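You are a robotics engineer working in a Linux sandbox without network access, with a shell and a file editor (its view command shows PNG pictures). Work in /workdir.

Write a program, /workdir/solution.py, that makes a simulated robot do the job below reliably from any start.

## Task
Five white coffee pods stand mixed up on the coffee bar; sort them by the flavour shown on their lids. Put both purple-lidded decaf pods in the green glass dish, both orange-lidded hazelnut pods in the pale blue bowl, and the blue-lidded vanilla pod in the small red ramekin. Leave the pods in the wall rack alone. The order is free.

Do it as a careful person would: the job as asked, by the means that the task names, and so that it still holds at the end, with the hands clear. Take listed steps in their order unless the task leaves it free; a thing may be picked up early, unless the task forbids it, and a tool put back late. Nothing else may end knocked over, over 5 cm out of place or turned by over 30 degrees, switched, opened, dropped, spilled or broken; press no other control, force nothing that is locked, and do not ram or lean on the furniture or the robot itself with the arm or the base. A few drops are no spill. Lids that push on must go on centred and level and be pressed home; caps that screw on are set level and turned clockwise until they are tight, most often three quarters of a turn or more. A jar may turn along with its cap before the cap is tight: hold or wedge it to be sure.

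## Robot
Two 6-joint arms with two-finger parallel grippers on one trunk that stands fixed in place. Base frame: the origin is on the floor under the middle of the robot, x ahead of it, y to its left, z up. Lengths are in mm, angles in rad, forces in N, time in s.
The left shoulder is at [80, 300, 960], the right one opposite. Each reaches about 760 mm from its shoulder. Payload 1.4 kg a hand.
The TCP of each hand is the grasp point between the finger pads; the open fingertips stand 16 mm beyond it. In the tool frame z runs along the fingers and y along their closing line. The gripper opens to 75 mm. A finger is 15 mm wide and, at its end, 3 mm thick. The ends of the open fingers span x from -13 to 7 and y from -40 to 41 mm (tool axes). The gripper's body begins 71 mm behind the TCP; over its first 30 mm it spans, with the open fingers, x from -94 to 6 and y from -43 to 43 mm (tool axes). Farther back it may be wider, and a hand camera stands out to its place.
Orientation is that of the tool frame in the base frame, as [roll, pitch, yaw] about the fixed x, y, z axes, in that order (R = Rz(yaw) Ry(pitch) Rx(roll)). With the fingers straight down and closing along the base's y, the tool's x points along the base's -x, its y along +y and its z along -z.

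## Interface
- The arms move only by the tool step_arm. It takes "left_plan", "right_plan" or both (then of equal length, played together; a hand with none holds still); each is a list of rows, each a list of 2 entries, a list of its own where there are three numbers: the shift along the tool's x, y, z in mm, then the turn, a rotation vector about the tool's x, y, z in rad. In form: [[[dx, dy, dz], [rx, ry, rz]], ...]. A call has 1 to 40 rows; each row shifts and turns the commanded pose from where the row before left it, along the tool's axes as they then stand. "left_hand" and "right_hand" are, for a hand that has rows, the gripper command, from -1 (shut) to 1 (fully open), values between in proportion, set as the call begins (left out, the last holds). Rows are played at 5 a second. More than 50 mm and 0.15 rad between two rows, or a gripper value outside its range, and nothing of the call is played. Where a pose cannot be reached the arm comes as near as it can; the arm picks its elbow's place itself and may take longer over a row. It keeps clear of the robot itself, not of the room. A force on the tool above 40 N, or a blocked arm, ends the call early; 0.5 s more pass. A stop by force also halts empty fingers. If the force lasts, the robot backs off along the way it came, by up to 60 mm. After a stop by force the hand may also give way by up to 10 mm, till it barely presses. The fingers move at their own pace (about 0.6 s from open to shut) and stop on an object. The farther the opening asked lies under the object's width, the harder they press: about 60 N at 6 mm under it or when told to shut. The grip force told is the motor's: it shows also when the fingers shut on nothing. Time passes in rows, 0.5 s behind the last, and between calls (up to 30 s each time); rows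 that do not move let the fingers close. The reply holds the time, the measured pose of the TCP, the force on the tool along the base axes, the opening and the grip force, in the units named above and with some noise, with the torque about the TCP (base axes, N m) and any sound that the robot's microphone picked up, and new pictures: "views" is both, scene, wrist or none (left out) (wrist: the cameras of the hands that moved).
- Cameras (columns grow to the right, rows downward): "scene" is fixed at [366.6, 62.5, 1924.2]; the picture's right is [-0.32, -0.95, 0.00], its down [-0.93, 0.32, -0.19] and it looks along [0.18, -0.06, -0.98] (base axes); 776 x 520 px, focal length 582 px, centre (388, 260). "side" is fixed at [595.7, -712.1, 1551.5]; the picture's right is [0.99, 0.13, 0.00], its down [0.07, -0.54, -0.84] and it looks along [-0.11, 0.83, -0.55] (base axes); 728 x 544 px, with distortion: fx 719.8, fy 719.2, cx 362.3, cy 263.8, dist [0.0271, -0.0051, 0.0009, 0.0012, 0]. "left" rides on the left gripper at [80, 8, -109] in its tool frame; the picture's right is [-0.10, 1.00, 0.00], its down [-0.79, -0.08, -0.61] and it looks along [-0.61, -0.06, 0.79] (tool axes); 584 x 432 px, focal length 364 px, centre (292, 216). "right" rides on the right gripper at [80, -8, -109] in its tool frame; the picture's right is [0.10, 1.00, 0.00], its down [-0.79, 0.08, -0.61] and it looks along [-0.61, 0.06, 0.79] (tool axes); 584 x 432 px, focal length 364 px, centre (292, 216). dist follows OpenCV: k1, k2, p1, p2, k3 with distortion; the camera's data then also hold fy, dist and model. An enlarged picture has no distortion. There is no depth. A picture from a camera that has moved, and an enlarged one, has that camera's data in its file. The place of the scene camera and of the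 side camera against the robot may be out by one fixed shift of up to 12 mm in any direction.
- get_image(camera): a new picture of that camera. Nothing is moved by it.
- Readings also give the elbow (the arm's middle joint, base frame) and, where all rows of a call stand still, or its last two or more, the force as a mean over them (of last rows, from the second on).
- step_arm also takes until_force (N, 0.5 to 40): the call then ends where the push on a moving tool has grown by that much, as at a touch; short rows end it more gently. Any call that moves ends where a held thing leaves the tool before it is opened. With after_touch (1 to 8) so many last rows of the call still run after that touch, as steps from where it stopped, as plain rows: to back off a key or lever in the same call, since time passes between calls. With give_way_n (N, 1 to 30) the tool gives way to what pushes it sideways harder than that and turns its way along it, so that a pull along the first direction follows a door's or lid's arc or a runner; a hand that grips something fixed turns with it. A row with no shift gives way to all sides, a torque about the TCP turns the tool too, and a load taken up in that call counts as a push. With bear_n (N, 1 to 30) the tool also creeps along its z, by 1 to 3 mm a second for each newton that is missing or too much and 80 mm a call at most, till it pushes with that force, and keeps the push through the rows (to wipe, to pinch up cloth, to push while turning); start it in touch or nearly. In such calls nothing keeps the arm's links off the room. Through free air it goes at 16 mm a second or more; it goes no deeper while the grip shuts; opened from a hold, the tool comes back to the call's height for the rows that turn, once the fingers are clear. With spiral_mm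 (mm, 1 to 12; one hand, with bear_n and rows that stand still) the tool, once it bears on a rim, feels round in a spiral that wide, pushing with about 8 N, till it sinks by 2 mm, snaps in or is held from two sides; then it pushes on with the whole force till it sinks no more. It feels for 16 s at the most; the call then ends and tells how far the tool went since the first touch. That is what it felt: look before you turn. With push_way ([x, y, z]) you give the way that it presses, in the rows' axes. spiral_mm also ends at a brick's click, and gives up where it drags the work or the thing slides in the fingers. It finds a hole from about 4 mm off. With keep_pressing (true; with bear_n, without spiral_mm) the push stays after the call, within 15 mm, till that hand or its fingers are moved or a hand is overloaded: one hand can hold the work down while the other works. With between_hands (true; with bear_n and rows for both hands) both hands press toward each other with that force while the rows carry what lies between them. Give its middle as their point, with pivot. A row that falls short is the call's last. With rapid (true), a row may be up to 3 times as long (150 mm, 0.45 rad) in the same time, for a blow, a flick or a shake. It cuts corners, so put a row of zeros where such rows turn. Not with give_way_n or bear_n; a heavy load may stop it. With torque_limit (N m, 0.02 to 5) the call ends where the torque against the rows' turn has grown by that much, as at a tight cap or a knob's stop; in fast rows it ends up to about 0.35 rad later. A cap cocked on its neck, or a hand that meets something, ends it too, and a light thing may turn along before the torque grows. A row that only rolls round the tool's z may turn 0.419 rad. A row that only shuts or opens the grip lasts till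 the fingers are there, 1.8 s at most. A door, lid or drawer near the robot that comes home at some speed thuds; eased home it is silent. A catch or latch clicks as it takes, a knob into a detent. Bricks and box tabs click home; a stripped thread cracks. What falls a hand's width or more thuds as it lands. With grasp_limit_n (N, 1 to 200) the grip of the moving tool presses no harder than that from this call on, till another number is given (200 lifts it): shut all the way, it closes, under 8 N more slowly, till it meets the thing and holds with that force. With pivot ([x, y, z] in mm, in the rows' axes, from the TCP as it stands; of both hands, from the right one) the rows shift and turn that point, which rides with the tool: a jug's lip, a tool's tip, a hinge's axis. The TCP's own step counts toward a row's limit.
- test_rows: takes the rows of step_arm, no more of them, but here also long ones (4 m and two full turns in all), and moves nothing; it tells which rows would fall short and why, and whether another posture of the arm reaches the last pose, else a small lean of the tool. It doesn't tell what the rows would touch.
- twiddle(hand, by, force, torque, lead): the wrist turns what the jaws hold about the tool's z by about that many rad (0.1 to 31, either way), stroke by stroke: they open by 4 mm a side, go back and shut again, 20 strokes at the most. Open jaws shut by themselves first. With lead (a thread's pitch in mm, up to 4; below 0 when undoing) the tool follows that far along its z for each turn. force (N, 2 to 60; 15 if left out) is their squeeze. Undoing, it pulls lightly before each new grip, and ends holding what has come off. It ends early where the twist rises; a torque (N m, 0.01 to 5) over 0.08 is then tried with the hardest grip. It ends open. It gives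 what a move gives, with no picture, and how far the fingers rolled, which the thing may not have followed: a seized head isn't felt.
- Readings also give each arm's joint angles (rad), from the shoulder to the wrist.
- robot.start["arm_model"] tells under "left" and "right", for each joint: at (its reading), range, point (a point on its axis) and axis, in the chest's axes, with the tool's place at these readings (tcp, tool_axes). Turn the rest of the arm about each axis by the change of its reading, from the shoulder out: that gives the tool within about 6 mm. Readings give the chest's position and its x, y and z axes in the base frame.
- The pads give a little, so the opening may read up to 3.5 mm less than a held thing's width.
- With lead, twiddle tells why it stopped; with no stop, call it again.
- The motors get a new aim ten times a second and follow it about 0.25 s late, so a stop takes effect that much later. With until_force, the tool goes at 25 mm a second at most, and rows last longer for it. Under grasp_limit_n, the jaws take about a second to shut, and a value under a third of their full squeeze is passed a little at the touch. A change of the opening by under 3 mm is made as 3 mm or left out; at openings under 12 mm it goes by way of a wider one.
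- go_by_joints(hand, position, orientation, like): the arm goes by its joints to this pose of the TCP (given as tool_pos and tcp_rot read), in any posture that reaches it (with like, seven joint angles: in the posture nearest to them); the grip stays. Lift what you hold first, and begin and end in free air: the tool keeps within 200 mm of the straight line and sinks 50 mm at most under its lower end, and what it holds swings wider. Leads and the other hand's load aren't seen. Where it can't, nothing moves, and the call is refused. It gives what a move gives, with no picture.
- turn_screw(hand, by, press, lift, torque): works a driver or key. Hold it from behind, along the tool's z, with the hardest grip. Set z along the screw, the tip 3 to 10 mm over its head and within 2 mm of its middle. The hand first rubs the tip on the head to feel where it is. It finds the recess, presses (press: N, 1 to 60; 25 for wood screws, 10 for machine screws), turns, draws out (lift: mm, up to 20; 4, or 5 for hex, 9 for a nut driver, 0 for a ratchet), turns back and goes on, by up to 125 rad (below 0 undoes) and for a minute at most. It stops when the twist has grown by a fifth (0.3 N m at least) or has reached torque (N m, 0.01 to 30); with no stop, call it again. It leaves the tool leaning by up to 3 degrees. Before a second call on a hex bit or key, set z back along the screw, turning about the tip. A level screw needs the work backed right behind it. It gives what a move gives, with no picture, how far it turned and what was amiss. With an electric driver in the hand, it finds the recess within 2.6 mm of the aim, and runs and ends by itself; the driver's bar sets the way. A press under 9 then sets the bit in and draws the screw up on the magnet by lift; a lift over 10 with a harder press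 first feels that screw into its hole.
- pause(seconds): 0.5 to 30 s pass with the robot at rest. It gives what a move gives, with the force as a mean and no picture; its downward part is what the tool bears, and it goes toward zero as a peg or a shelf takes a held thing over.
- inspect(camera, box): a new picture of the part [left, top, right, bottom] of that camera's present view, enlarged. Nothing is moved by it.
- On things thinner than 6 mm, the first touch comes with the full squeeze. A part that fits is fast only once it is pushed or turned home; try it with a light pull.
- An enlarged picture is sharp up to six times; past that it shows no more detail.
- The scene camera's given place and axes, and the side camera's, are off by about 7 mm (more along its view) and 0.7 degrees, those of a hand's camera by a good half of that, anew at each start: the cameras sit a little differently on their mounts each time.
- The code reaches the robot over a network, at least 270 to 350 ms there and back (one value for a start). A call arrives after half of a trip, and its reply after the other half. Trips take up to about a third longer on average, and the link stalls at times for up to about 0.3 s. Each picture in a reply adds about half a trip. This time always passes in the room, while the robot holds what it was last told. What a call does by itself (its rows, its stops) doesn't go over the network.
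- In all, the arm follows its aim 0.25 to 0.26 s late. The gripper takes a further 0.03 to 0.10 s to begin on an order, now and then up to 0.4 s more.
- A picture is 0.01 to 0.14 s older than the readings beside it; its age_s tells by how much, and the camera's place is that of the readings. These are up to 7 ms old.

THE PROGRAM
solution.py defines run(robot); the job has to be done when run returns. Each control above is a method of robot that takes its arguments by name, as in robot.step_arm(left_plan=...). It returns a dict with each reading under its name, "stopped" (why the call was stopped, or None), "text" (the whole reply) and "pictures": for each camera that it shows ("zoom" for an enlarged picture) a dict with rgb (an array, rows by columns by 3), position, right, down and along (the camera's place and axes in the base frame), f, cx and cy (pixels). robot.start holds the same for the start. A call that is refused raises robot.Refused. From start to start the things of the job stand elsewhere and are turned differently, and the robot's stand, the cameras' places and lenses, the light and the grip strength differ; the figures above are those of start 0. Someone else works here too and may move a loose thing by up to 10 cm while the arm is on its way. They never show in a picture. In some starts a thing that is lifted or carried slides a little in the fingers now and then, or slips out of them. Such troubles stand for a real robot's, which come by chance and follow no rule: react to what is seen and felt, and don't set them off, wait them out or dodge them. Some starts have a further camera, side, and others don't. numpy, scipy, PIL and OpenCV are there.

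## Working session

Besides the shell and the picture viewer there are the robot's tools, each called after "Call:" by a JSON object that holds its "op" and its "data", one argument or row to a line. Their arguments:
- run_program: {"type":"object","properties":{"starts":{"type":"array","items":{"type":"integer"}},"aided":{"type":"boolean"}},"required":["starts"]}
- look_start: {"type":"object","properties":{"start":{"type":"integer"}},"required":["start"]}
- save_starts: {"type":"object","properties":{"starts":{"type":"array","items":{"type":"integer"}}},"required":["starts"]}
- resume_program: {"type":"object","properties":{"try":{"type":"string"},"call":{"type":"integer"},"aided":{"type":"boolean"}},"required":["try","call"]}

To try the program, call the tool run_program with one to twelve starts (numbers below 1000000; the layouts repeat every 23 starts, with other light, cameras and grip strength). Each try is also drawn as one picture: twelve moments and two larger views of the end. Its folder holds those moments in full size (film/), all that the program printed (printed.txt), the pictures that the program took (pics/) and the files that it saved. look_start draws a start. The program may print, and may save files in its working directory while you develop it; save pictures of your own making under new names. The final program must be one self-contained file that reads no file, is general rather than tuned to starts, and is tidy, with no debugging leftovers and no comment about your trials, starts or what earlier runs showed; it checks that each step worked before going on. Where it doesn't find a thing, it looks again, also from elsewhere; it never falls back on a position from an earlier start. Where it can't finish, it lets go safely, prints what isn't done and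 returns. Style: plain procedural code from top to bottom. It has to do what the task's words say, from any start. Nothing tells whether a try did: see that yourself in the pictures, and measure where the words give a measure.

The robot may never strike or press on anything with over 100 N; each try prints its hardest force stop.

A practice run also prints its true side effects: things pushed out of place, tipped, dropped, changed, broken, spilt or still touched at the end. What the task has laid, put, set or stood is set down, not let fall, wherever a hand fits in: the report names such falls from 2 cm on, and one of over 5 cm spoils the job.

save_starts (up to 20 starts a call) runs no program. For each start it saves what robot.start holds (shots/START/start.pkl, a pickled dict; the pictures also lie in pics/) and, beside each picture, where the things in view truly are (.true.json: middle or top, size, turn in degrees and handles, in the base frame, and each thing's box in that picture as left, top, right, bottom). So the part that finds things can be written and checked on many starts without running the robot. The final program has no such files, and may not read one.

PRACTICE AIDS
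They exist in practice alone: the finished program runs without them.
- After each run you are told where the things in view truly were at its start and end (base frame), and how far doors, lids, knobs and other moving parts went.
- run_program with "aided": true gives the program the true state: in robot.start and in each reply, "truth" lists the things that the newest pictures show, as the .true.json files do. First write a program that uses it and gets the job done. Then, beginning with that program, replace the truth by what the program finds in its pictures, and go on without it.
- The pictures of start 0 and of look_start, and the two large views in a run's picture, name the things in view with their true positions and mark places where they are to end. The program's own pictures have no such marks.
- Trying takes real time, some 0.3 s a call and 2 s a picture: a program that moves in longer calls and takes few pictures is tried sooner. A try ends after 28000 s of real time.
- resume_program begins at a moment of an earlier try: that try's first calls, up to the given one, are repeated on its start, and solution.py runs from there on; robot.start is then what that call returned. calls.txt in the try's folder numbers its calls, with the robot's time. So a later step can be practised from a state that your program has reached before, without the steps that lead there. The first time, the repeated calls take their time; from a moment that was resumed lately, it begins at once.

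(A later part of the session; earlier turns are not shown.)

View /workdir/dev/m0.png

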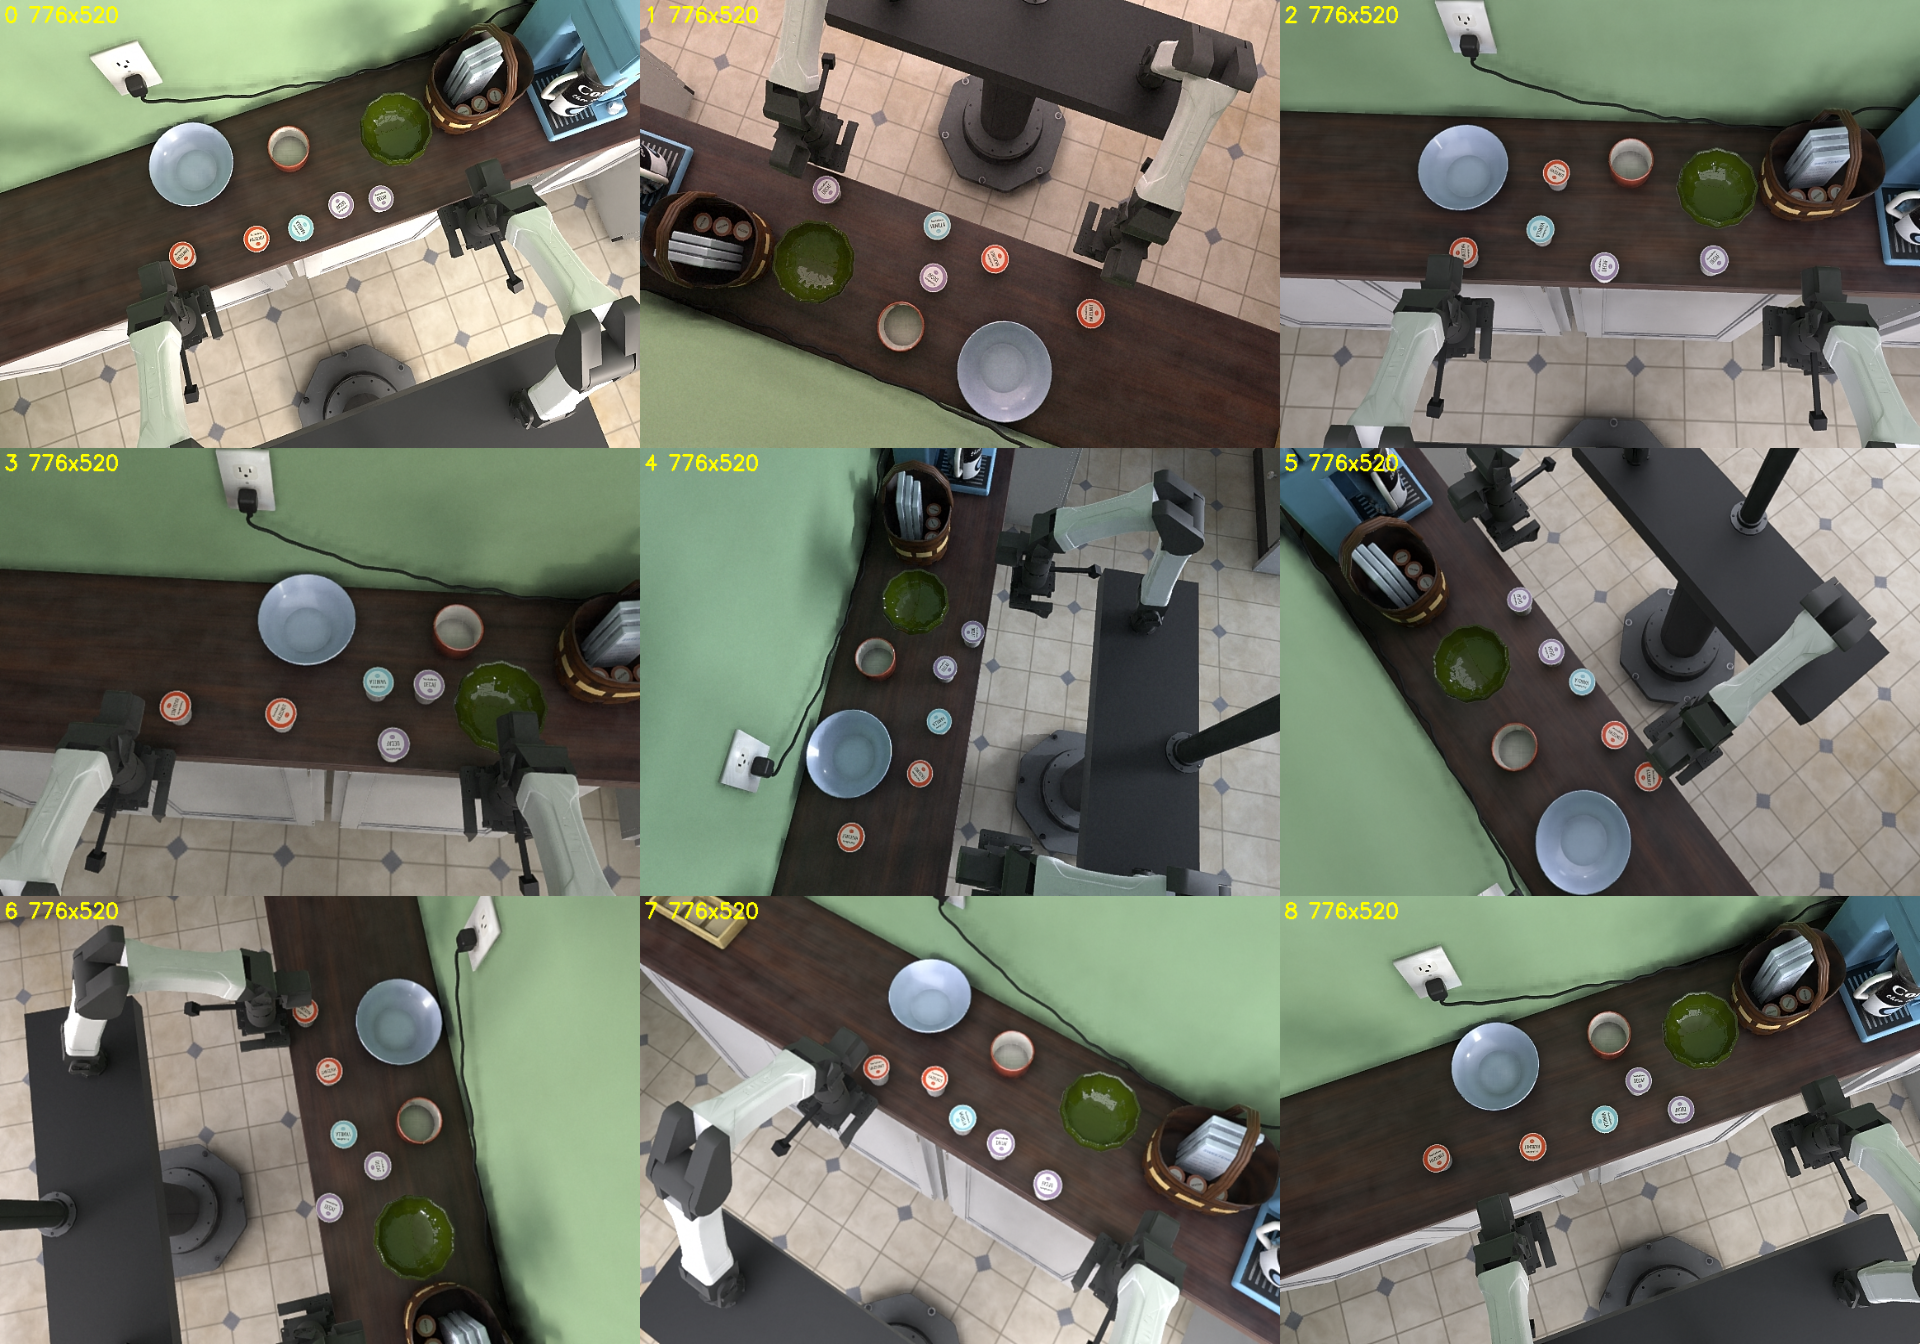

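View /workdir/dev/m1.png

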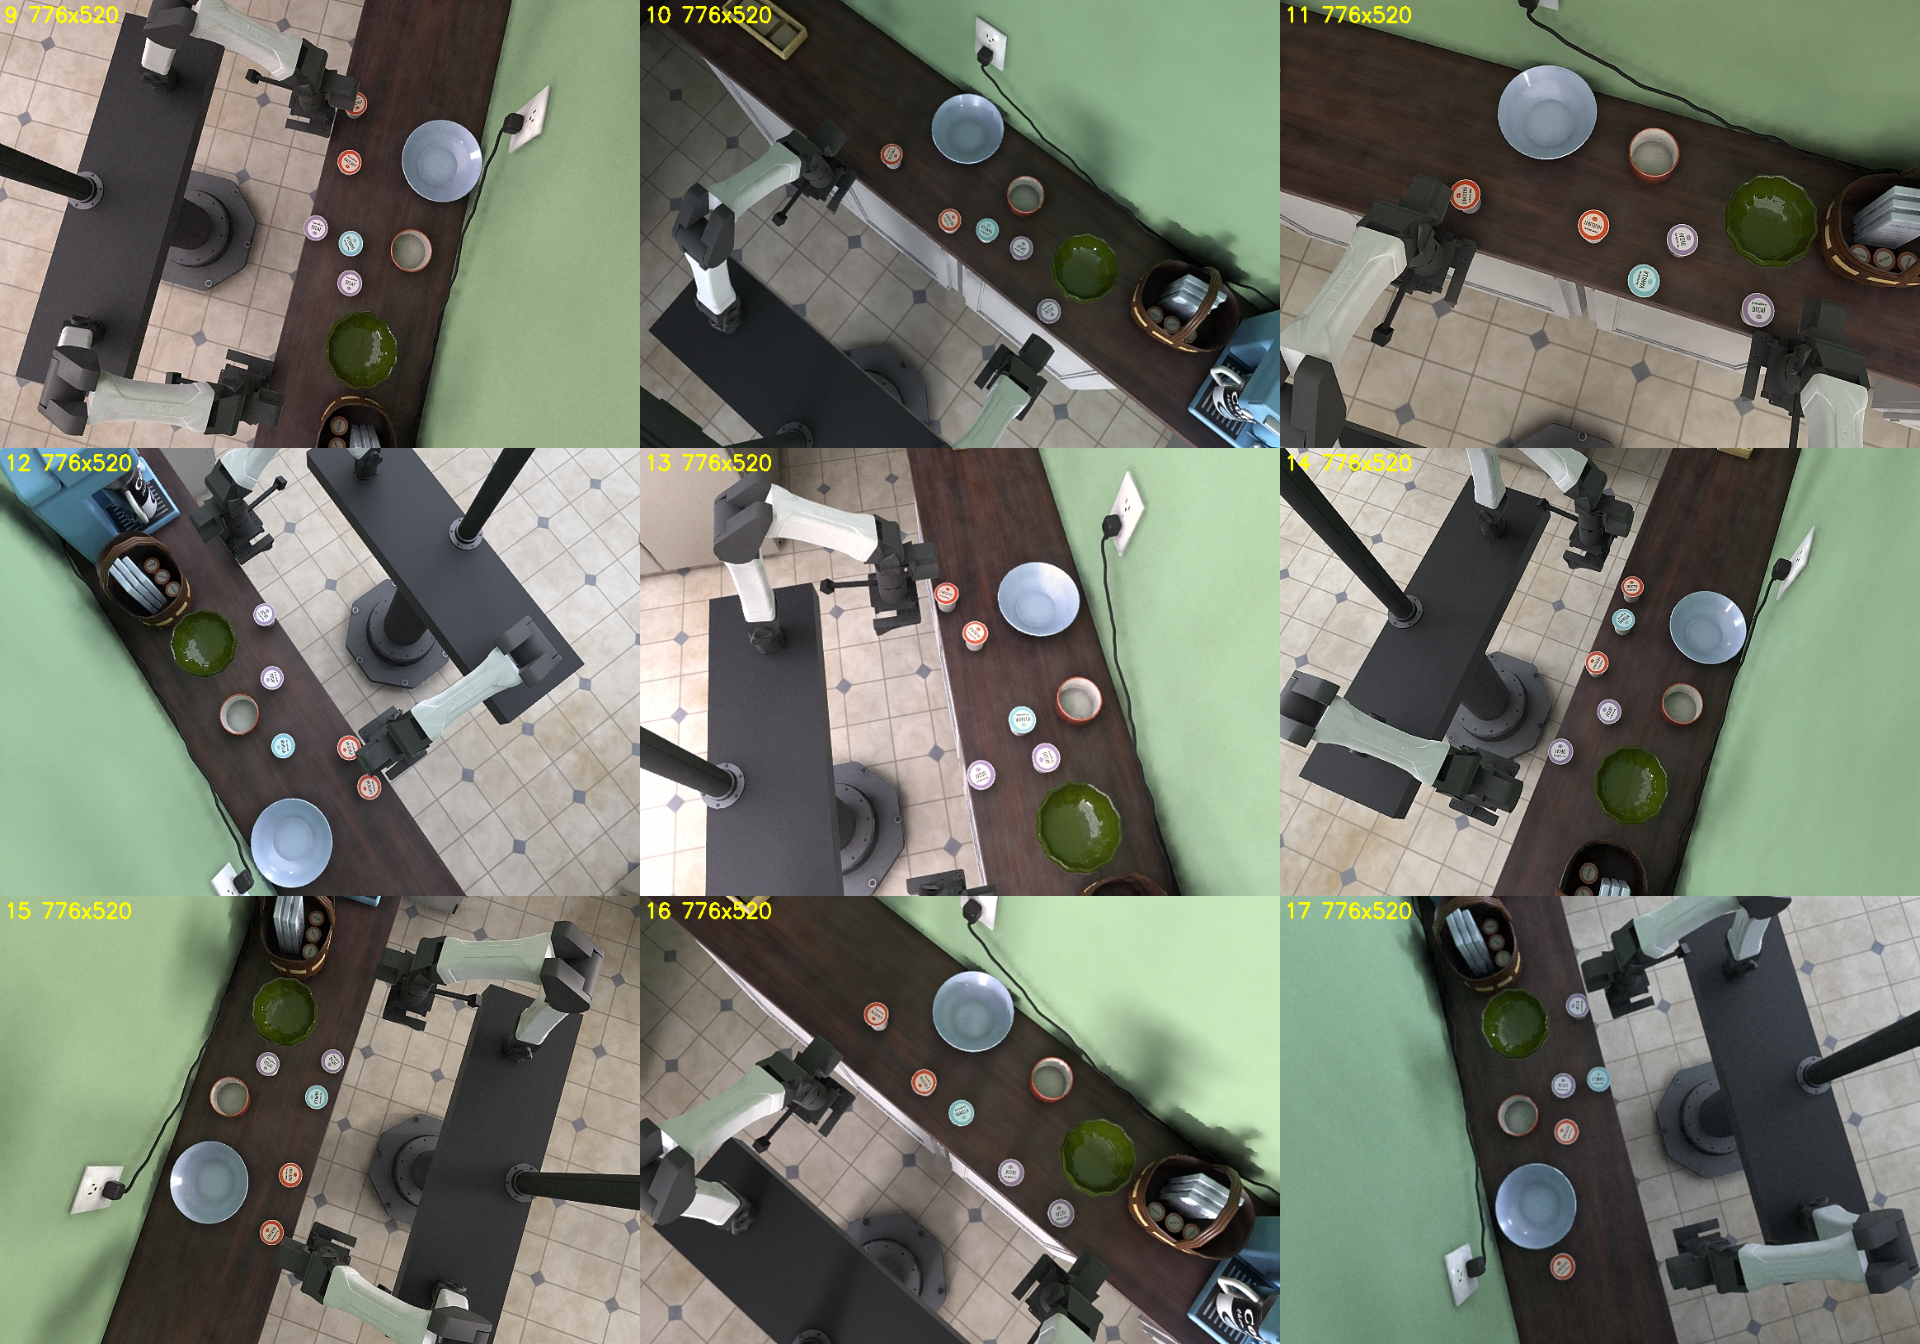

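View /workdir/dev/m2.png

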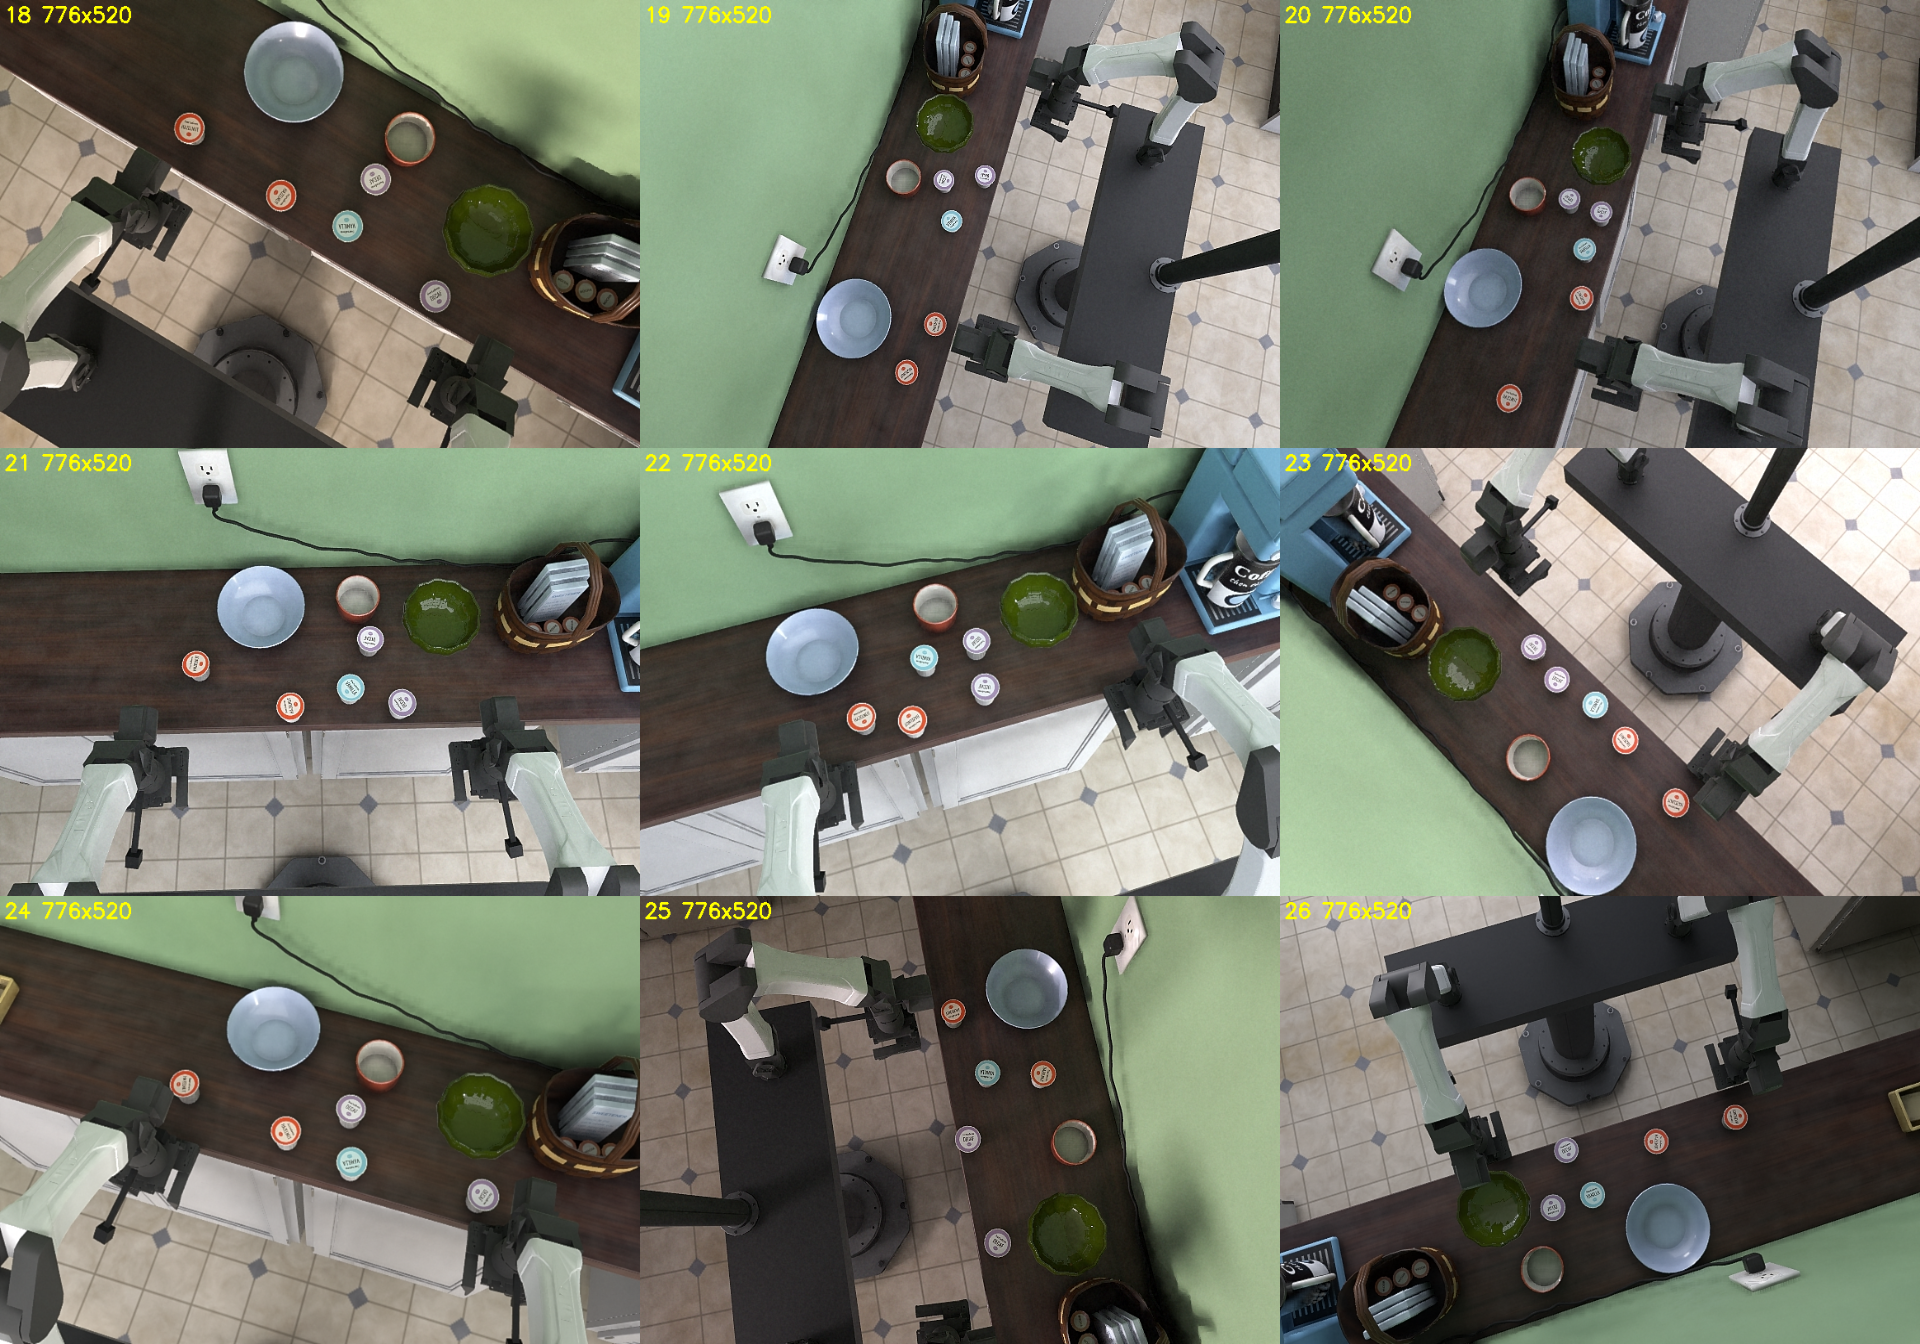

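```bash
cd /workdir; cat > dev/tab.py <<'E'
import pickle,json,numpy as np
for s in range(40):
    d=pickle.load(open(f'shots/{s}/start.pkl','rb'))
    th={}
    for c in d['pictures']:
        for t in json.load(open(f'shots/{s}/pics/000_{c}.true.json'))['things']:
            th[(t['name'],tuple(t['centre']))]=t
    print(s,'side' in d['pictures'],'L',d['left_tool_pos'],'R',d['right_tool_pos'],d['chest position'],'cam',d['pictures']['scene']['position'],round(d['pictures']['scene']['f']))
    if s<25:
        print('   pods',[tuple(int(x) for x in t['centre'][:2]) for t in th.values() if t['name']=='coffee pod'],[t['foot_top_z'] for t in th.values() if t['name']=='coffee pod'][0])
        print('   ',[(t['name'][:6],tuple(int(x) for x in t['centre']))  for t in th.values() if t['name'] not in('coffee pod','creamer cup','sweetener pack')])
E
python3 dev/tab.py
```

```text
0 True L [399.7, 302.3, 885.0] R [393.5, -302.5, 884.5] [0.2, -0.0, 960.1] cam [ 366.6   62.5 1924.2] 582
   pods [(554, -59), (540, -140), (546, 122), (564, 270), (537, 32)] [925.0, 969.0]
    [('candy ', (660, -215, 958)), ('cereal', (729, 202, 950)), ('rameki', (700, 4, 948)), ('sachet', (690, -400, 1040)), ('tall m', (614, -570, 1024))]
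1 True L [393.9, 300.0, 889.7] R [398.1, -300.0, 885.6] [0.1, -0.1, 959.9] cam [ 630.9   66.  1940.9] 633
   pods [(614, 2), (531, -244), (545, 99), (578, 296), (524, -23)] [925.0, 969.0]
    [('candy ', (660, -215, 958)), ('cereal', (723, 177, 950)), ('rameki', (714, -26, 948)), ('sachet', (690, -400, 1040)), ('tall m', (614, -570, 1024))]
2 True L [305.4, 298.3, 885.2] R [306.3, -301.0, 884.4] [-0.1, -0.1, 960.1] cam [ 193.6   41.9 1939.5] 679
   pods [(460, 41), (479, -157), (634, 138), (479, 298), (524, 161)] [925.0, 969.0]
    [('candy ', (610, -165, 958)), ('cereal', (638, 315, 950)), ('rameki', (665, -4, 948)), ('sachet', (640, -350, 1040)), ('tall m', (564, -520, 1024))]
3 True L [397.9, 300.7, 887.1] R [399.5, -299.8, 885.9] [-0.0, -0.2, 960.0] cam [ 240.5  -26.8 1903.3] 714
   pods [(620, -180), (519, -122), (557, 64), (559, 240), (620, -95)] [925.0, 969.0]
    [('candy ', (587, -294, 958)), ('cereal', (725, 33, 950)), ('rameki', (726, -232, 948)), ('sachet', (690, -500, 1040)), ('left c', (519, -290, 492))]
4 True L [303.3, 299.9, 892.5] R [307.0, -300.4, 884.3] [0.1, -0.0, 960.1] cam [ 442.1  278.5 1918. ] 574
   pods [(516, -60), (470, -150), (527, 160), (634, 295), (508, 53)] [925.0, 969.0]
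    [('candy ', (607, -193, 958)), ('cereal', (674, 146, 950)), ('rameki', (669, -57, 948)), ('sachet', (640, -400, 1040)), ('tall m', (564, -570, 1024))]
5 True L [393.7, 299.6, 888.5] R [395.5, -297.4, 884.3] [-0.2, 0.0, 960.0] cam [ 656.8  300.9 1927. ] 604
   pods [(533, 8), (521, -118), (531, 209), (527, 306), (520, 92)] [925.0, 969.0]
    [('candy ', (670, -65, 958)), ('cereal', (689, 319, 950)), ('rameki', (694, 111, 948)), ('sachet', (690, -300, 1040)), ('tall m', (614, -470, 1024)), ('cup si', (561, -583, 955))]
6 True L [398.4, 299.6, 886.1] R [397.6, -300.9, 884.3] [0.0, 0.0, 960.0] cam [ 497.8  -83.6 1943.1] 609
   pods [(620, -30), (516, -88), (561, 161), (535, 287), (567, 38)] [925.0, 969.0]
    [('candy ', (660, -165, 958)), ('cereal', (714, 231, 950)), ('rameki', (716, 38, 948)), ('sachet', (690, -350, 1040)), ('mug cu', (519, 385, 492)), ('left c', (519, -140, 492))]
7 True L [397.7, 299.8, 885.3] R [397.5, -302.7, 884.4] [-0.0, 0.1, 960.0] cam [ 240.6 -113.7 1890. ] 617
   pods [(536, -17), (515, -127), (579, 157), (539, 268), (540, 69)] [925.0, 969.0]
    [('candy ', (683, -146, 958)), ('cereal', (726, 262, 950)), ('rameki', (709, 56, 948)), ('sachet', (690, -350, 1040)), ('tall m', (614, -520, 1024))]
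8 True L [302.8, 299.7, 887.6] R [305.5, -300.5, 884.3] [-0.0, 0.4, 959.9] cam [ 325.   139.5 1979.4] 652
   pods [(559, -19), (481, -78), (507, 213), (546, 392), (511, 67)] [925.0, 969.0]
    [('candy ', (610, -165, 958)), ('cereal', (675, 236, 950)), ('rameki', (666, 5, 948)), ('sachet', (640, -350, 1040)), ('tall m', (564, -520, 1024))]
9 True L [396.6, 299.3, 885.3] R [397.1, -302.4, 884.4] [0.1, -0.1, 959.9] cam [ 554.1  -39.1 1958.9] 570
   pods [(606, -46), (510, 43), (546, 192), (528, 315), (589, 31)] [925.0, 969.0]
    [('candy ', (660, -165, 958)), ('cereal', (735, 242, 950)), ('rameki', (715, 49, 948)), ('sachet', (690, -350, 1040)), ('tall m', (614, -520, 1024))]
10 True L [394.2, 300.8, 891.9] R [307.1, -302.7, 884.7] [0.1, -0.0, 959.9] cam [ 264.3 -226.7 2262.5] 714
   pods [(587, -154), (515, -281), (537, 11), (573, 213), (572, -69)] [925.0, 969.0]
    [('candy ', (635, -290, 958)), ('cereal', (731, 110, 950)), ('rameki', (690, -90, 948)), ('tea ba', (649, 636, 935)), ('mug cu', (519, 235, 492)), ('sachet', (690, -500, 1040)), ('left c', (519, -290, 492))]
11 True L [398.8, 299.0, 886.1] R [398.4, -297.1, 884.8] [0.1, -0.0, 960.0] cam [ 330.1  -27.4 1907. ] 714
   pods [(592, -87), (521, -228), (573, 58), (560, 277), (512, -44)] [925.0, 969.0]
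    [('candy ', (660, -215, 958)), ('cereal', (735, 190, 950)), ('rameki', (720, -4, 948)), ('sachet', (690, -400, 1040)), ('tall m', (614, -570, 1024))]
12 True L [396.6, 301.4, 888.1] R [398.3, -298.2, 884.3] [0.2, -0.0, 960.0] cam [ 591.1  249.  1978.9] 555
   pods [(577, 34), (512, -93), (523, 253), (534, 342), (638, 167)] [925.0, 969.0]
    [('candy ', (660, -115, 958)), ('cereal', (731, 335, 950)), ('rameki', (680, 57, 948)), ('sachet', (690, -300, 1040)), ('tall m', (614, -470, 1024)), ('cup si', (561, -583, 955))]
13 True L [308.0, 299.1, 885.6] R [306.5, -302.3, 884.5] [-0.1, 0.1, 959.9] cam [ 395.2 -285.8 1893.8] 604
   pods [(587, -90), (463, -98), (507, 176), (465, 275), (560, -14)] [925.0, 969.0]
    [('candy ', (610, -215, 958)), ('cereal', (652, 226, 950)), ('rameki', (678, 5, 948)), ('sachet', (640, -400, 1040)), ('mug cu', (470, 335, 492)), ('left c', (470, -190, 492))]
14 True L [305.2, 298.0, 884.3] R [305.8, -299.4, 884.4] [0.1, -0.1, 960.1] cam [ 595.8 -297.2 1885.9] 540
   pods [(533, -74), (469, -185), (471, 14), (483, 211), (491, 128)] [925.0, 969.0]
    [('candy ', (624, -194, 958)), ('cereal', (673, 177, 950)), ('rameki', (672, -3, 948)), ('sachet', (640, -400, 1040)), ('tall m', (564, -570, 1024))]
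15 True L [309.3, 300.8, 886.0] R [306.9, -299.4, 884.4] [0.1, 0.0, 960.0] cam [ 422.3  118.1 1954.1] 535
   pods [(610, -48), (475, -100), (485, 159), (485, 283), (484, -15)] [925.0, 969.0]
    [('candy ', (610, -165, 958)), ('cereal', (647, 229, 950)), ('rameki', (668, 46, 948)), ('sachet', (640, -350, 1040)), ('mug cu', (470, 385, 492))]
16 True L [305.9, 300.2, 885.0] R [307.2, -302.5, 884.6] [-0.0, 0.0, 960.0] cam [ 352.6  -66.5 1951.1] 592
   pods [(481, -100), (482, -223), (509, 147), (554, 314), (509, 49)] [925.0, 969.0]
    [('candy ', (610, -215, 958)), ('cereal', (686, 159, 950)), ('rameki', (680, -53, 948)), ('sachet', (640, -400, 1040)), ('tall m', (564, -570, 1024))]
17 True L [302.5, 300.3, 888.1] R [306.9, -300.0, 884.8] [0.1, 0.0, 960.1] cam [ 524.7   83.  1969.6] 568
   pods [(542, -114), (468, -272), (560, -19), (636, 241), (464, -107)] [925.0, 969.0]
    [('candy ', (610, -265, 958)), ('cereal', (660, 110, 950)), ('rameki', (653, -79, 948)), ('sachet', (640, -450, 1040)), ('left c', (470, -240, 492))]
18 True L [305.3, 299.9, 884.3] R [308.4, -297.9, 883.7] [-0.2, -0.2, 959.9] cam [ 399.2   -4.9 1960.5] 714
   pods [(591, -12), (475, -190), (489, 114), (508, 305), (501, -8)] [925.0, 969.0]
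    [('candy ', (610, -215, 958)), ('cereal', (677, 196, 950)), ('rameki', (680, -30, 948)), ('sachet', (640, -400, 1040)), ('mug cu', (470, 335, 492))]
19 True L [305.5, 300.9, 884.6] R [306.4, -300.2, 884.5] [-0.2, 0.1, 960.0] cam [ 446.   293.5 1976.3] 510
   pods [(570, -30), (476, -72), (488, 292), (518, 406), (522, 59)] [925.0, 969.0]
    [('candy ', (610, -165, 958)), ('cereal', (669, 334, 950)), ('rameki', (668, -8, 948)), ('sachet', (640, -350, 1040)), ('tall m', (564, -520, 1024))]
20 True L [305.9, 300.1, 885.1] R [307.1, -298.8, 884.4] [0.1, 0.0, 960.1] cam [ 361.5  387.7 1937.8] 544
   pods [(490, -16), (572, -25), (473, 185), (552, 415), (500, 80)] [925.0, 969.0]
    [('candy ', (531, -150, 958)), ('cereal', (687, 227, 950)), ('rameki', (672, -7, 948)), ('sachet', (640, -350, 1040)), ('tall m', (564, -520, 1024)), ('brew k', (504, -503, 1159))]
21 True L [306.0, 302.7, 885.2] R [306.4, -300.1, 884.7] [-0.1, -0.1, 960.0] cam [ 207.9    5.2 1905.4] 634
   pods [(591, -100), (468, -152), (466, 54), (549, 232), (498, -58)] [925.0, 969.0]
    [('candy ', (629, -238, 958)), ('cereal', (660, 110, 950)), ('rameki', (680, -80, 948)), ('sachet', (640, -450, 1040)), ('mug cu', (470, 285, 492))]
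22 True L [396.5, 297.5, 885.7] R [397.8, -300.7, 884.7] [0.1, -0.1, 960.0] cam [ 203.8  125.1 1882.1] 653
   pods [(635, -35), (545, -25), (522, 116), (552, 202), (629, 68)] [925.0, 969.0]
    [('candy ', (660, -165, 958)), ('cereal', (697, 264, 950)), ('rameki', (730, 20, 948)), ('sachet', (690, -350, 1040)), ('tall m', (614, -520, 1024))]
23 True L [399.5, 302.6, 884.9] R [393.7, -302.5, 884.4] [0.1, 0.0, 960.0] cam [ 637.4  144.6 1937.1] 590
   pods [(554, -59), (540, -140), (546, 122), (564, 270), (537, 32)] [925.0, 969.0]
    [('candy ', (660, -215, 958)), ('cereal', (729, 202, 950)), ('rameki', (700, 4, 948)), ('sachet', (690, -400, 1040)), ('tall m', (614, -570, 1024))]
24 True L [393.8, 299.8, 889.7] R [397.4, -301.8, 884.5] [-0.2, 0.0, 960.0] cam [ 217.7  -45.8 1874. ] 689
   pods [(614, 2), (531, -244), (545, 99), (578, 296), (524, -23)] [925.0, 969.0]
    [('candy ', (660, -215, 958)), ('cereal', (723, 177, 950)), ('rameki', (714, -26, 948)), ('sachet', (690, -400, 1040)), ('tall m', (614, -570, 1024))]
25 True L [306.1, 302.5, 885.8] R [306.5, -301.0, 884.3] [-0.2, -0.0, 959.9] cam [ 415.4 -108.7 1968.5] 610
26 True L [397.9, 297.8, 885.8] R [398.7, -303.4, 884.5] [0.0, 0.2, 959.9] cam [ 652.5  -86.5 1955.9] 574
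27 True L [303.4, 300.0, 887.0] R [306.8, -297.2, 884.2] [0.0, 0.0, 959.9] cam [ 563.7 -299.8 1902.4] 557
28 True L [393.5, 301.3, 893.0] R [396.1, -300.2, 884.2] [-0.1, 0.1, 960.0] cam [ 647.8 -237.6 2281. ] 714
29 True L [399.3, 299.1, 885.8] R [397.9, -300.4, 884.0] [-0.0, 0.1, 960.1] cam [ 565.4 -100.4 1942.2] 591
30 True L [398.0, 299.7, 885.6] R [397.5, -302.7, 884.3] [0.0, 0.1, 960.0] cam [ 521.8 -120.5 1949.4] 655
31 True L [304.5, 302.7, 888.0] R [304.9, -298.9, 883.8] [0.0, -0.2, 959.9] cam [ 373.3 -248.8 1935.5] 571
32 True L [396.9, 301.1, 885.5] R [397.0, -300.3, 884.4] [0.0, 0.1, 959.9] cam [ 595.8  338.9 1901.8] 534
33 True L [392.4, 300.9, 889.9] R [307.1, -301.4, 884.7] [-0.1, 0.0, 959.8] cam [ 251.   -75.3 1905.2] 714
34 True L [398.6, 300.8, 885.9] R [398.2, -298.1, 885.0] [-0.0, 0.0, 960.0] cam [ 385.4  -83.  1917.7] 681
35 True L [395.9, 297.5, 887.1] R [398.6, -299.7, 885.4] [-0.1, -0.0, 960.3] cam [ 694.5  291.  1960.6] 572
36 True L [307.9, 299.8, 885.4] R [306.6, -298.6, 884.6] [0.1, 0.1, 960.0] cam [ 477.7 -225.6 1916. ] 547
37 True L [305.4, 300.0, 883.9] R [305.9, -300.5, 884.0] [-0.2, -0.1, 960.1] cam [ 309.6   53.5 1926.5] 551
38 True L [309.3, 299.7, 885.9] R [307.1, -300.3, 884.7] [0.1, 0.2, 960.1] cam [ 589.4  -45.5 1955.4] 559
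39 True L [305.5, 301.7, 885.3] R [307.0, -300.1, 884.7] [-0.1, 0.1, 959.9] cam [ 333.2   31.1 1950.8] 655
```

View /workdir/dev/m3.png

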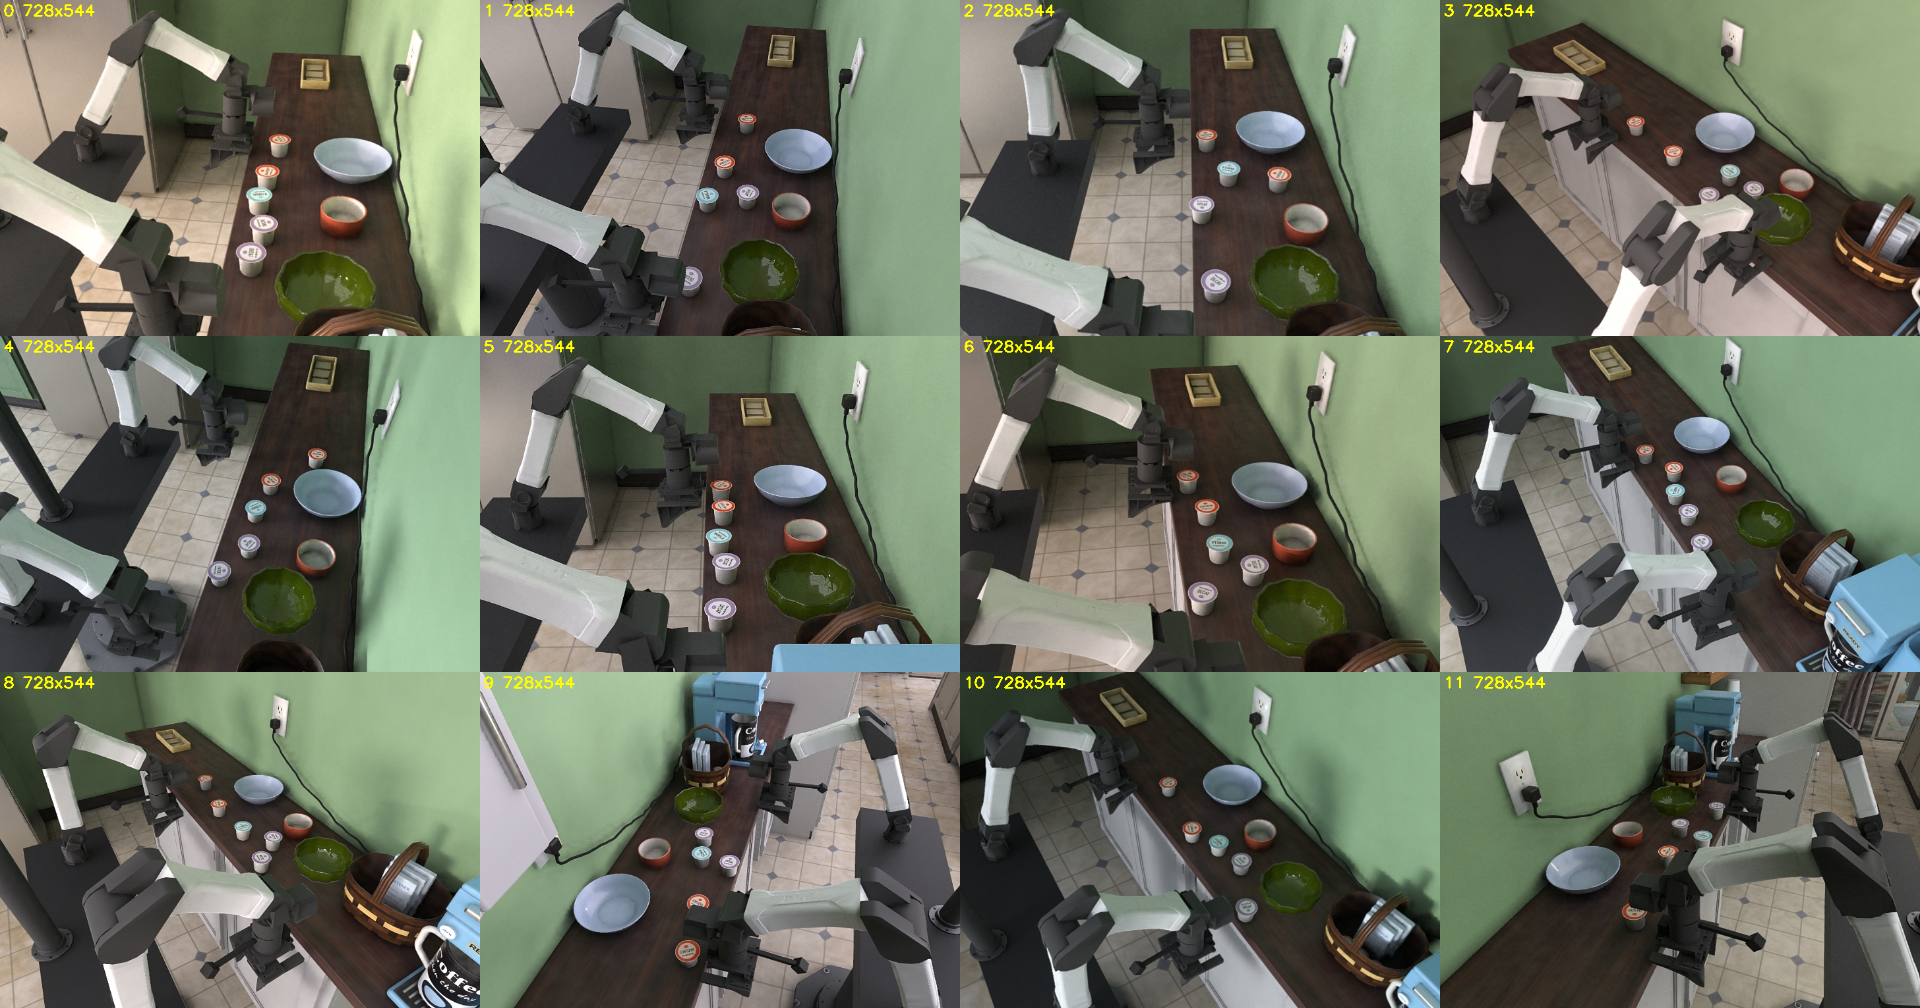

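```bash
cd /workdir
cat > solution.py <<'E'
import numpy as np, pickle
from scipy.spatial.transform import Rotation as Rot

def pose(r,h):
    return np.array(r[h+'_tool_pos']), Rot.from_euler('xyz',r[h+'_tcp_rot']).as_matrix()
def ori(az,th):
    u=np.array([np.cos(az),np.sin(az),0]); up=np.array([0,0,1.])
    z=np.sin(th)*u-np.cos(th)*up; x=-np.cos(th)*u-np.sin(th)*up
    return np.c_[x,np.cross(z,x),z]
def rows(p0,R0,p1,R1,step=25,ang=0.1):
    rv=Rot.from_matrix(R0.T@R1).as_rotvec()
    n=int(max(1,np.ceil(np.linalg.norm(p1-p0)/step),np.ceil(np.linalg.norm(rv)/ang)))
    out=[];R=R0
    for i in range(n):
        out.append([(R.T@(p1-p0)/n).tolist(),(rv/n).tolist()])
        R=R@Rot.from_rotvec(rv/n).as_matrix()
    return out
def run(robot):
    log=[]
    r=robot.start
    cmd={h:pose(r,h) for h in ('left','right')}
    def go(h,p,az,th,**k):
        p=np.array(p,float);R=ori(az,np.radians(th))
        r=robot.step_arm(**{h+'_plan':rows(*cmd[h],p,R)},**k)
        cmd[h]=(p,R)
        pm,Rm=pose(r,h)
        print(h,p,th,'err',(pm-p).round(1),np.degrees(Rot.from_matrix(Rm@R.T).as_rotvec()).round(2),r['stopped'],r[h+'_force'],r[h+'_joint angles'],r['t'])
        log.append(r)
        return r
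    def zoom(cam,p,half):
        c=robot.start['pictures'][cam]
        d=np.array(p)-c['position']; u=c['cx']+c['f']*(d@c['right'])/(d@c['along']); v=c['cy']+c['f']*(d@c['down'])/(d@c['along'])
        H,W=c['rgb'].shape[:2]
        z=robot.inspect(camera=cam,box=[int(max(0,u-half)),int(max(0,v-half)),int(min(W,u+half)),int(min(H,v+half))])
        log.append(z); print(z['text'],{k:(v if k!='rgb' else v.shape) for k,v in z['pictures']['zoom'].items()})
    zoom('side',[360,300,990],110)
    zoom('scene',[546,122,969],40)
    zoom('scene',[700,4,969],50)
    zoom('side',[700,4,950],50)
    zoom('side',[546,122,950],50)
    r=go('left',[380,300,1040],0,0)
    print(r['text'])
    for i in range(3):
        r=go('left',[380,300,1040],0,0)
    go('left',[480,300,1100],0,25,views='wrist')
    go('left',[560,200,1080],-0.2,45,views='both')
    zoom('side',[460,220,1120],120)
    zoom('scene',[480,220,1120],100)
    go('left',[690,10,1080],-0.43,72,views='both')
    zoom('side',[590,50,1080],140)
    zoom('scene',[600,50,1100],100)
    print(robot.test_rows(left_plan=[[[0,0,10],[0,0,0]]]*5)['text'])
    go('left',[560,200,1080],-0.2,45,views='wrist')
    go('left',[380,300,1100],0,20,views='wrist')
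    go('left',[380,300,1250],0,70,views='both')
    pickle.dump(log,open('log.pkl','wb'))
E
```

```text
(no output)
```

Call:
{"op": "run_program", "data": {
  "starts": [0],
  "aided": true
}}

```text
start 0: the program ran to its end; ended at 27 s after 20 calls; force stops 0; side effects: none; picture: runs/003_start0/film.png
truly, at the start (base frame, mm): coffee pod middle [554.0, -59.0, 947.0], turned 108.0 degrees; candy dish middle [660.0, -215.0, 958.0], turned -90.0 degrees; coffee pod middle [540.0, -140.0, 947.0], turned -90.0 degrees; coffee pod middle [546.0, 122.0, 947.0], turned -97.0 degrees; cereal bowl middle [729.0, 202.0, 950.0], turned 125.0 degrees; coffee pod middle [564.0, 270.0, 947.0], turned -65.0 degrees; coffee pod middle [537.0, 32.0, 947.0], turned 14.0 degrees; ramekin middle [700.0, 4.0, 948.0], turned -93.0 degrees; creamer cup middle [653.0, -369.0, 945.0], turned -90.0 degrees; creamer cup middle [659.0, -409.0, 945.0], turned -50.0 degrees; creamer cup middle [664.0, -447.0, 945.0], turned -10.0 degrees; sachet basket middle [690.0, -400.0, 1040.0], turned -82.0 degrees; sweetener pack middle [692.0, -400.0, 998.0], turned -82.0 degrees; sweetener pack middle [709.0, -400.0, 1002.0], turned -82.0 degrees; sweetener pack middle [725.0, -400.0, 1006.0], turned -82.0 degrees; tall mug middle [614.0, -570.0, 1024.0], turned -94.0 degrees
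truly, at the end (base frame, mm): coffee pod middle [554.0, -59.0, 947.0], turned 108.0 degrees; candy dish middle [660.0, -215.0, 958.0], turned -90.0 degrees; coffee pod middle [540.0, -140.0, 947.0], turned -90.0 degrees; coffee pod middle [546.0, 122.0, 947.0], turned -97.0 degrees; cereal bowl middle [729.0, 202.0, 950.0], turned 125.0 degrees; coffee pod middle [564.0, 270.0, 947.0], turned -65.0 degrees; coffee pod middle [537.0, 32.0, 947.0], turned 14.0 degrees; ramekin middle [700.0, 4.0, 948.0], turned -93.0 degrees; creamer cup middle [653.0, -369.0, 945.0], turned -90.0 degrees; creamer cup middle [659.0, -409.0, 945.0], turned -50.0 degrees; creamer cup middle [664.0, -447.0, 945.0], turned -10.0 degrees; sachet basket middle [690.0, -400.0, 1040.0], turned -82.0 degrees; sweetener pack middle [692.0, -400.0, 998.0], turned -82.0 degrees; sweetener pack middle [709.0, -400.0, 1002.0], turned -82.0 degrees; sweetener pack middle [725.0, -400.0, 1006.0], turned -82.0 degrees; tall mug middle [614.0, -570.0, 1024.0], turned -94.0 degrees
0, 1.229, 1.503, 1.574, -0.002] 6.9
left [ 380.  300. 1040.] 0 err [  9.    1.1 -29.8] [ 0.21 -0.97 -0.09] None [-0.2, 0.0, -2.3] [-0.002, 0.393, 0.0, 1.229, 1.503, 1.574, -0.002] 7.9
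left [ 480.  300. 1100.] 25 err [ -0.1   1.3 -21.2] [ 0.29 -0.21  0.04] None [-8.5, 0.9, -6.6] [-0.002, 0.445, 0.0, 0.885, 1.372, 1.574, -0.003] 9.8
left [ 560.  200. 1080.] 45 err [  3.5   1.3 -25.9] [-0.19  0.23  0.43] None [8.7, -0.9, 3.9] [0.192, 0.424, 0.0, 1.166, 0.77, 1.567, 0.003] 12.0
2.26 times; it has an f, cx and cy of its own {'position': array([ 595.7, -712.1, 1551.5]), 'right': array([0.9914, 0.1312, 0.    ]), 'down': array([ 0.072 , -0.5441, -0.8359]), 'along': array([-0.1097,  0.8287, -0.5488]), 'f': 1629.6, 'cx': 385.1, 'cy': 521.8, 'age_s': 0.039, 'rgb': (543, 728, 3)}
2.60 times; it has an f, cx and cy of its own {'position': array([ 366.6,   62.5, 1924.2]), 'right': array([-0.3234, -0.9463,  0.    ]), 'down': array([-0.9285,  0.3173, -0.1931]), 'along': array([ 0.1827, -0.0624, -0.9812]), 'f': 1513.8, 'cx': 741.6, 'cy': 72.8, 'age_s': 0.037, 'rgb': (520, 776, 3)}
left [ 690.   10. 1080.] 72 err [  2.2   2.5 -16.1] [-0.21 -0.81  0.21] None [-13.5, 6.4, -4.3] [0.428, 0.939, 0.0, 0.627, 0.305, 1.573, -0.002] 16.3
1.94 times; it has an f, cx and cy of its own {'position': array([ 595.7, -712.1, 1551.5]), 'right': array([0.9914, 0.1312, 0.    ]), 'down': array([ 0.072 , -0.5441, -0.8359]), 'along': array([-0.1097,  0.8287, -0.5488]), 'f': 1395.7, 'cx': 217.8, 'cy': 305.9, 'age_s': 0.044, 'rgb': (543, 728, 3)}
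2.60 times; it has an f, cx and cy of its own {'position': array([ 366.6,   62.5, 1924.2]), 'right': array([-0.3234, -0.9463,  0.    ]), 'down': array([-0.9285,  0.3173, -0.1931]), 'along': array([ 0.1827, -0.0624, -0.9812]), 'f': 1513.8, 'cx': 502.4, 'cy': 371.8, 'age_s': 0.018, 'rgb': (520, 776, 3)}
left hand would fall short: row 2, 3, 4, 5 (row 2: the arm is stretched; short by 7.0 mm and 0.0 rad; no clear posture reaches the last pose from here; it does with the tool turned by [-0.209, -0.471, 0.0] rad about the base axes)
left [ 560.  200. 1080.] 45 err [  5.6  -2.3 -27.7] [-0.05  0.09  0.02] None [9.7, -1.5, 4.1] [0.199, 0.433, 0.0, 1.162, 0.761, 1.569, 0.0] 20.9
left [ 380.  300. 1100.] 20 err [  5.4  -1.4 -24.3] [ 0.03 -0.51 -0.31] None [4.9, 0.3, 4.3] [0.005, 0.108, 0.0, 1.323, 1.354, 1.573, 0.0] 23.7
left [ 380.  300. 1250.] 70 err [  2.1  -0.2 -24.9] [ 0.21  0.33 -0.21] None [2.5, -2.1, 5.7] [0.0, -0.433, 0.0, 1.607, 0.75, 1.567, -0.005] 26.6
```

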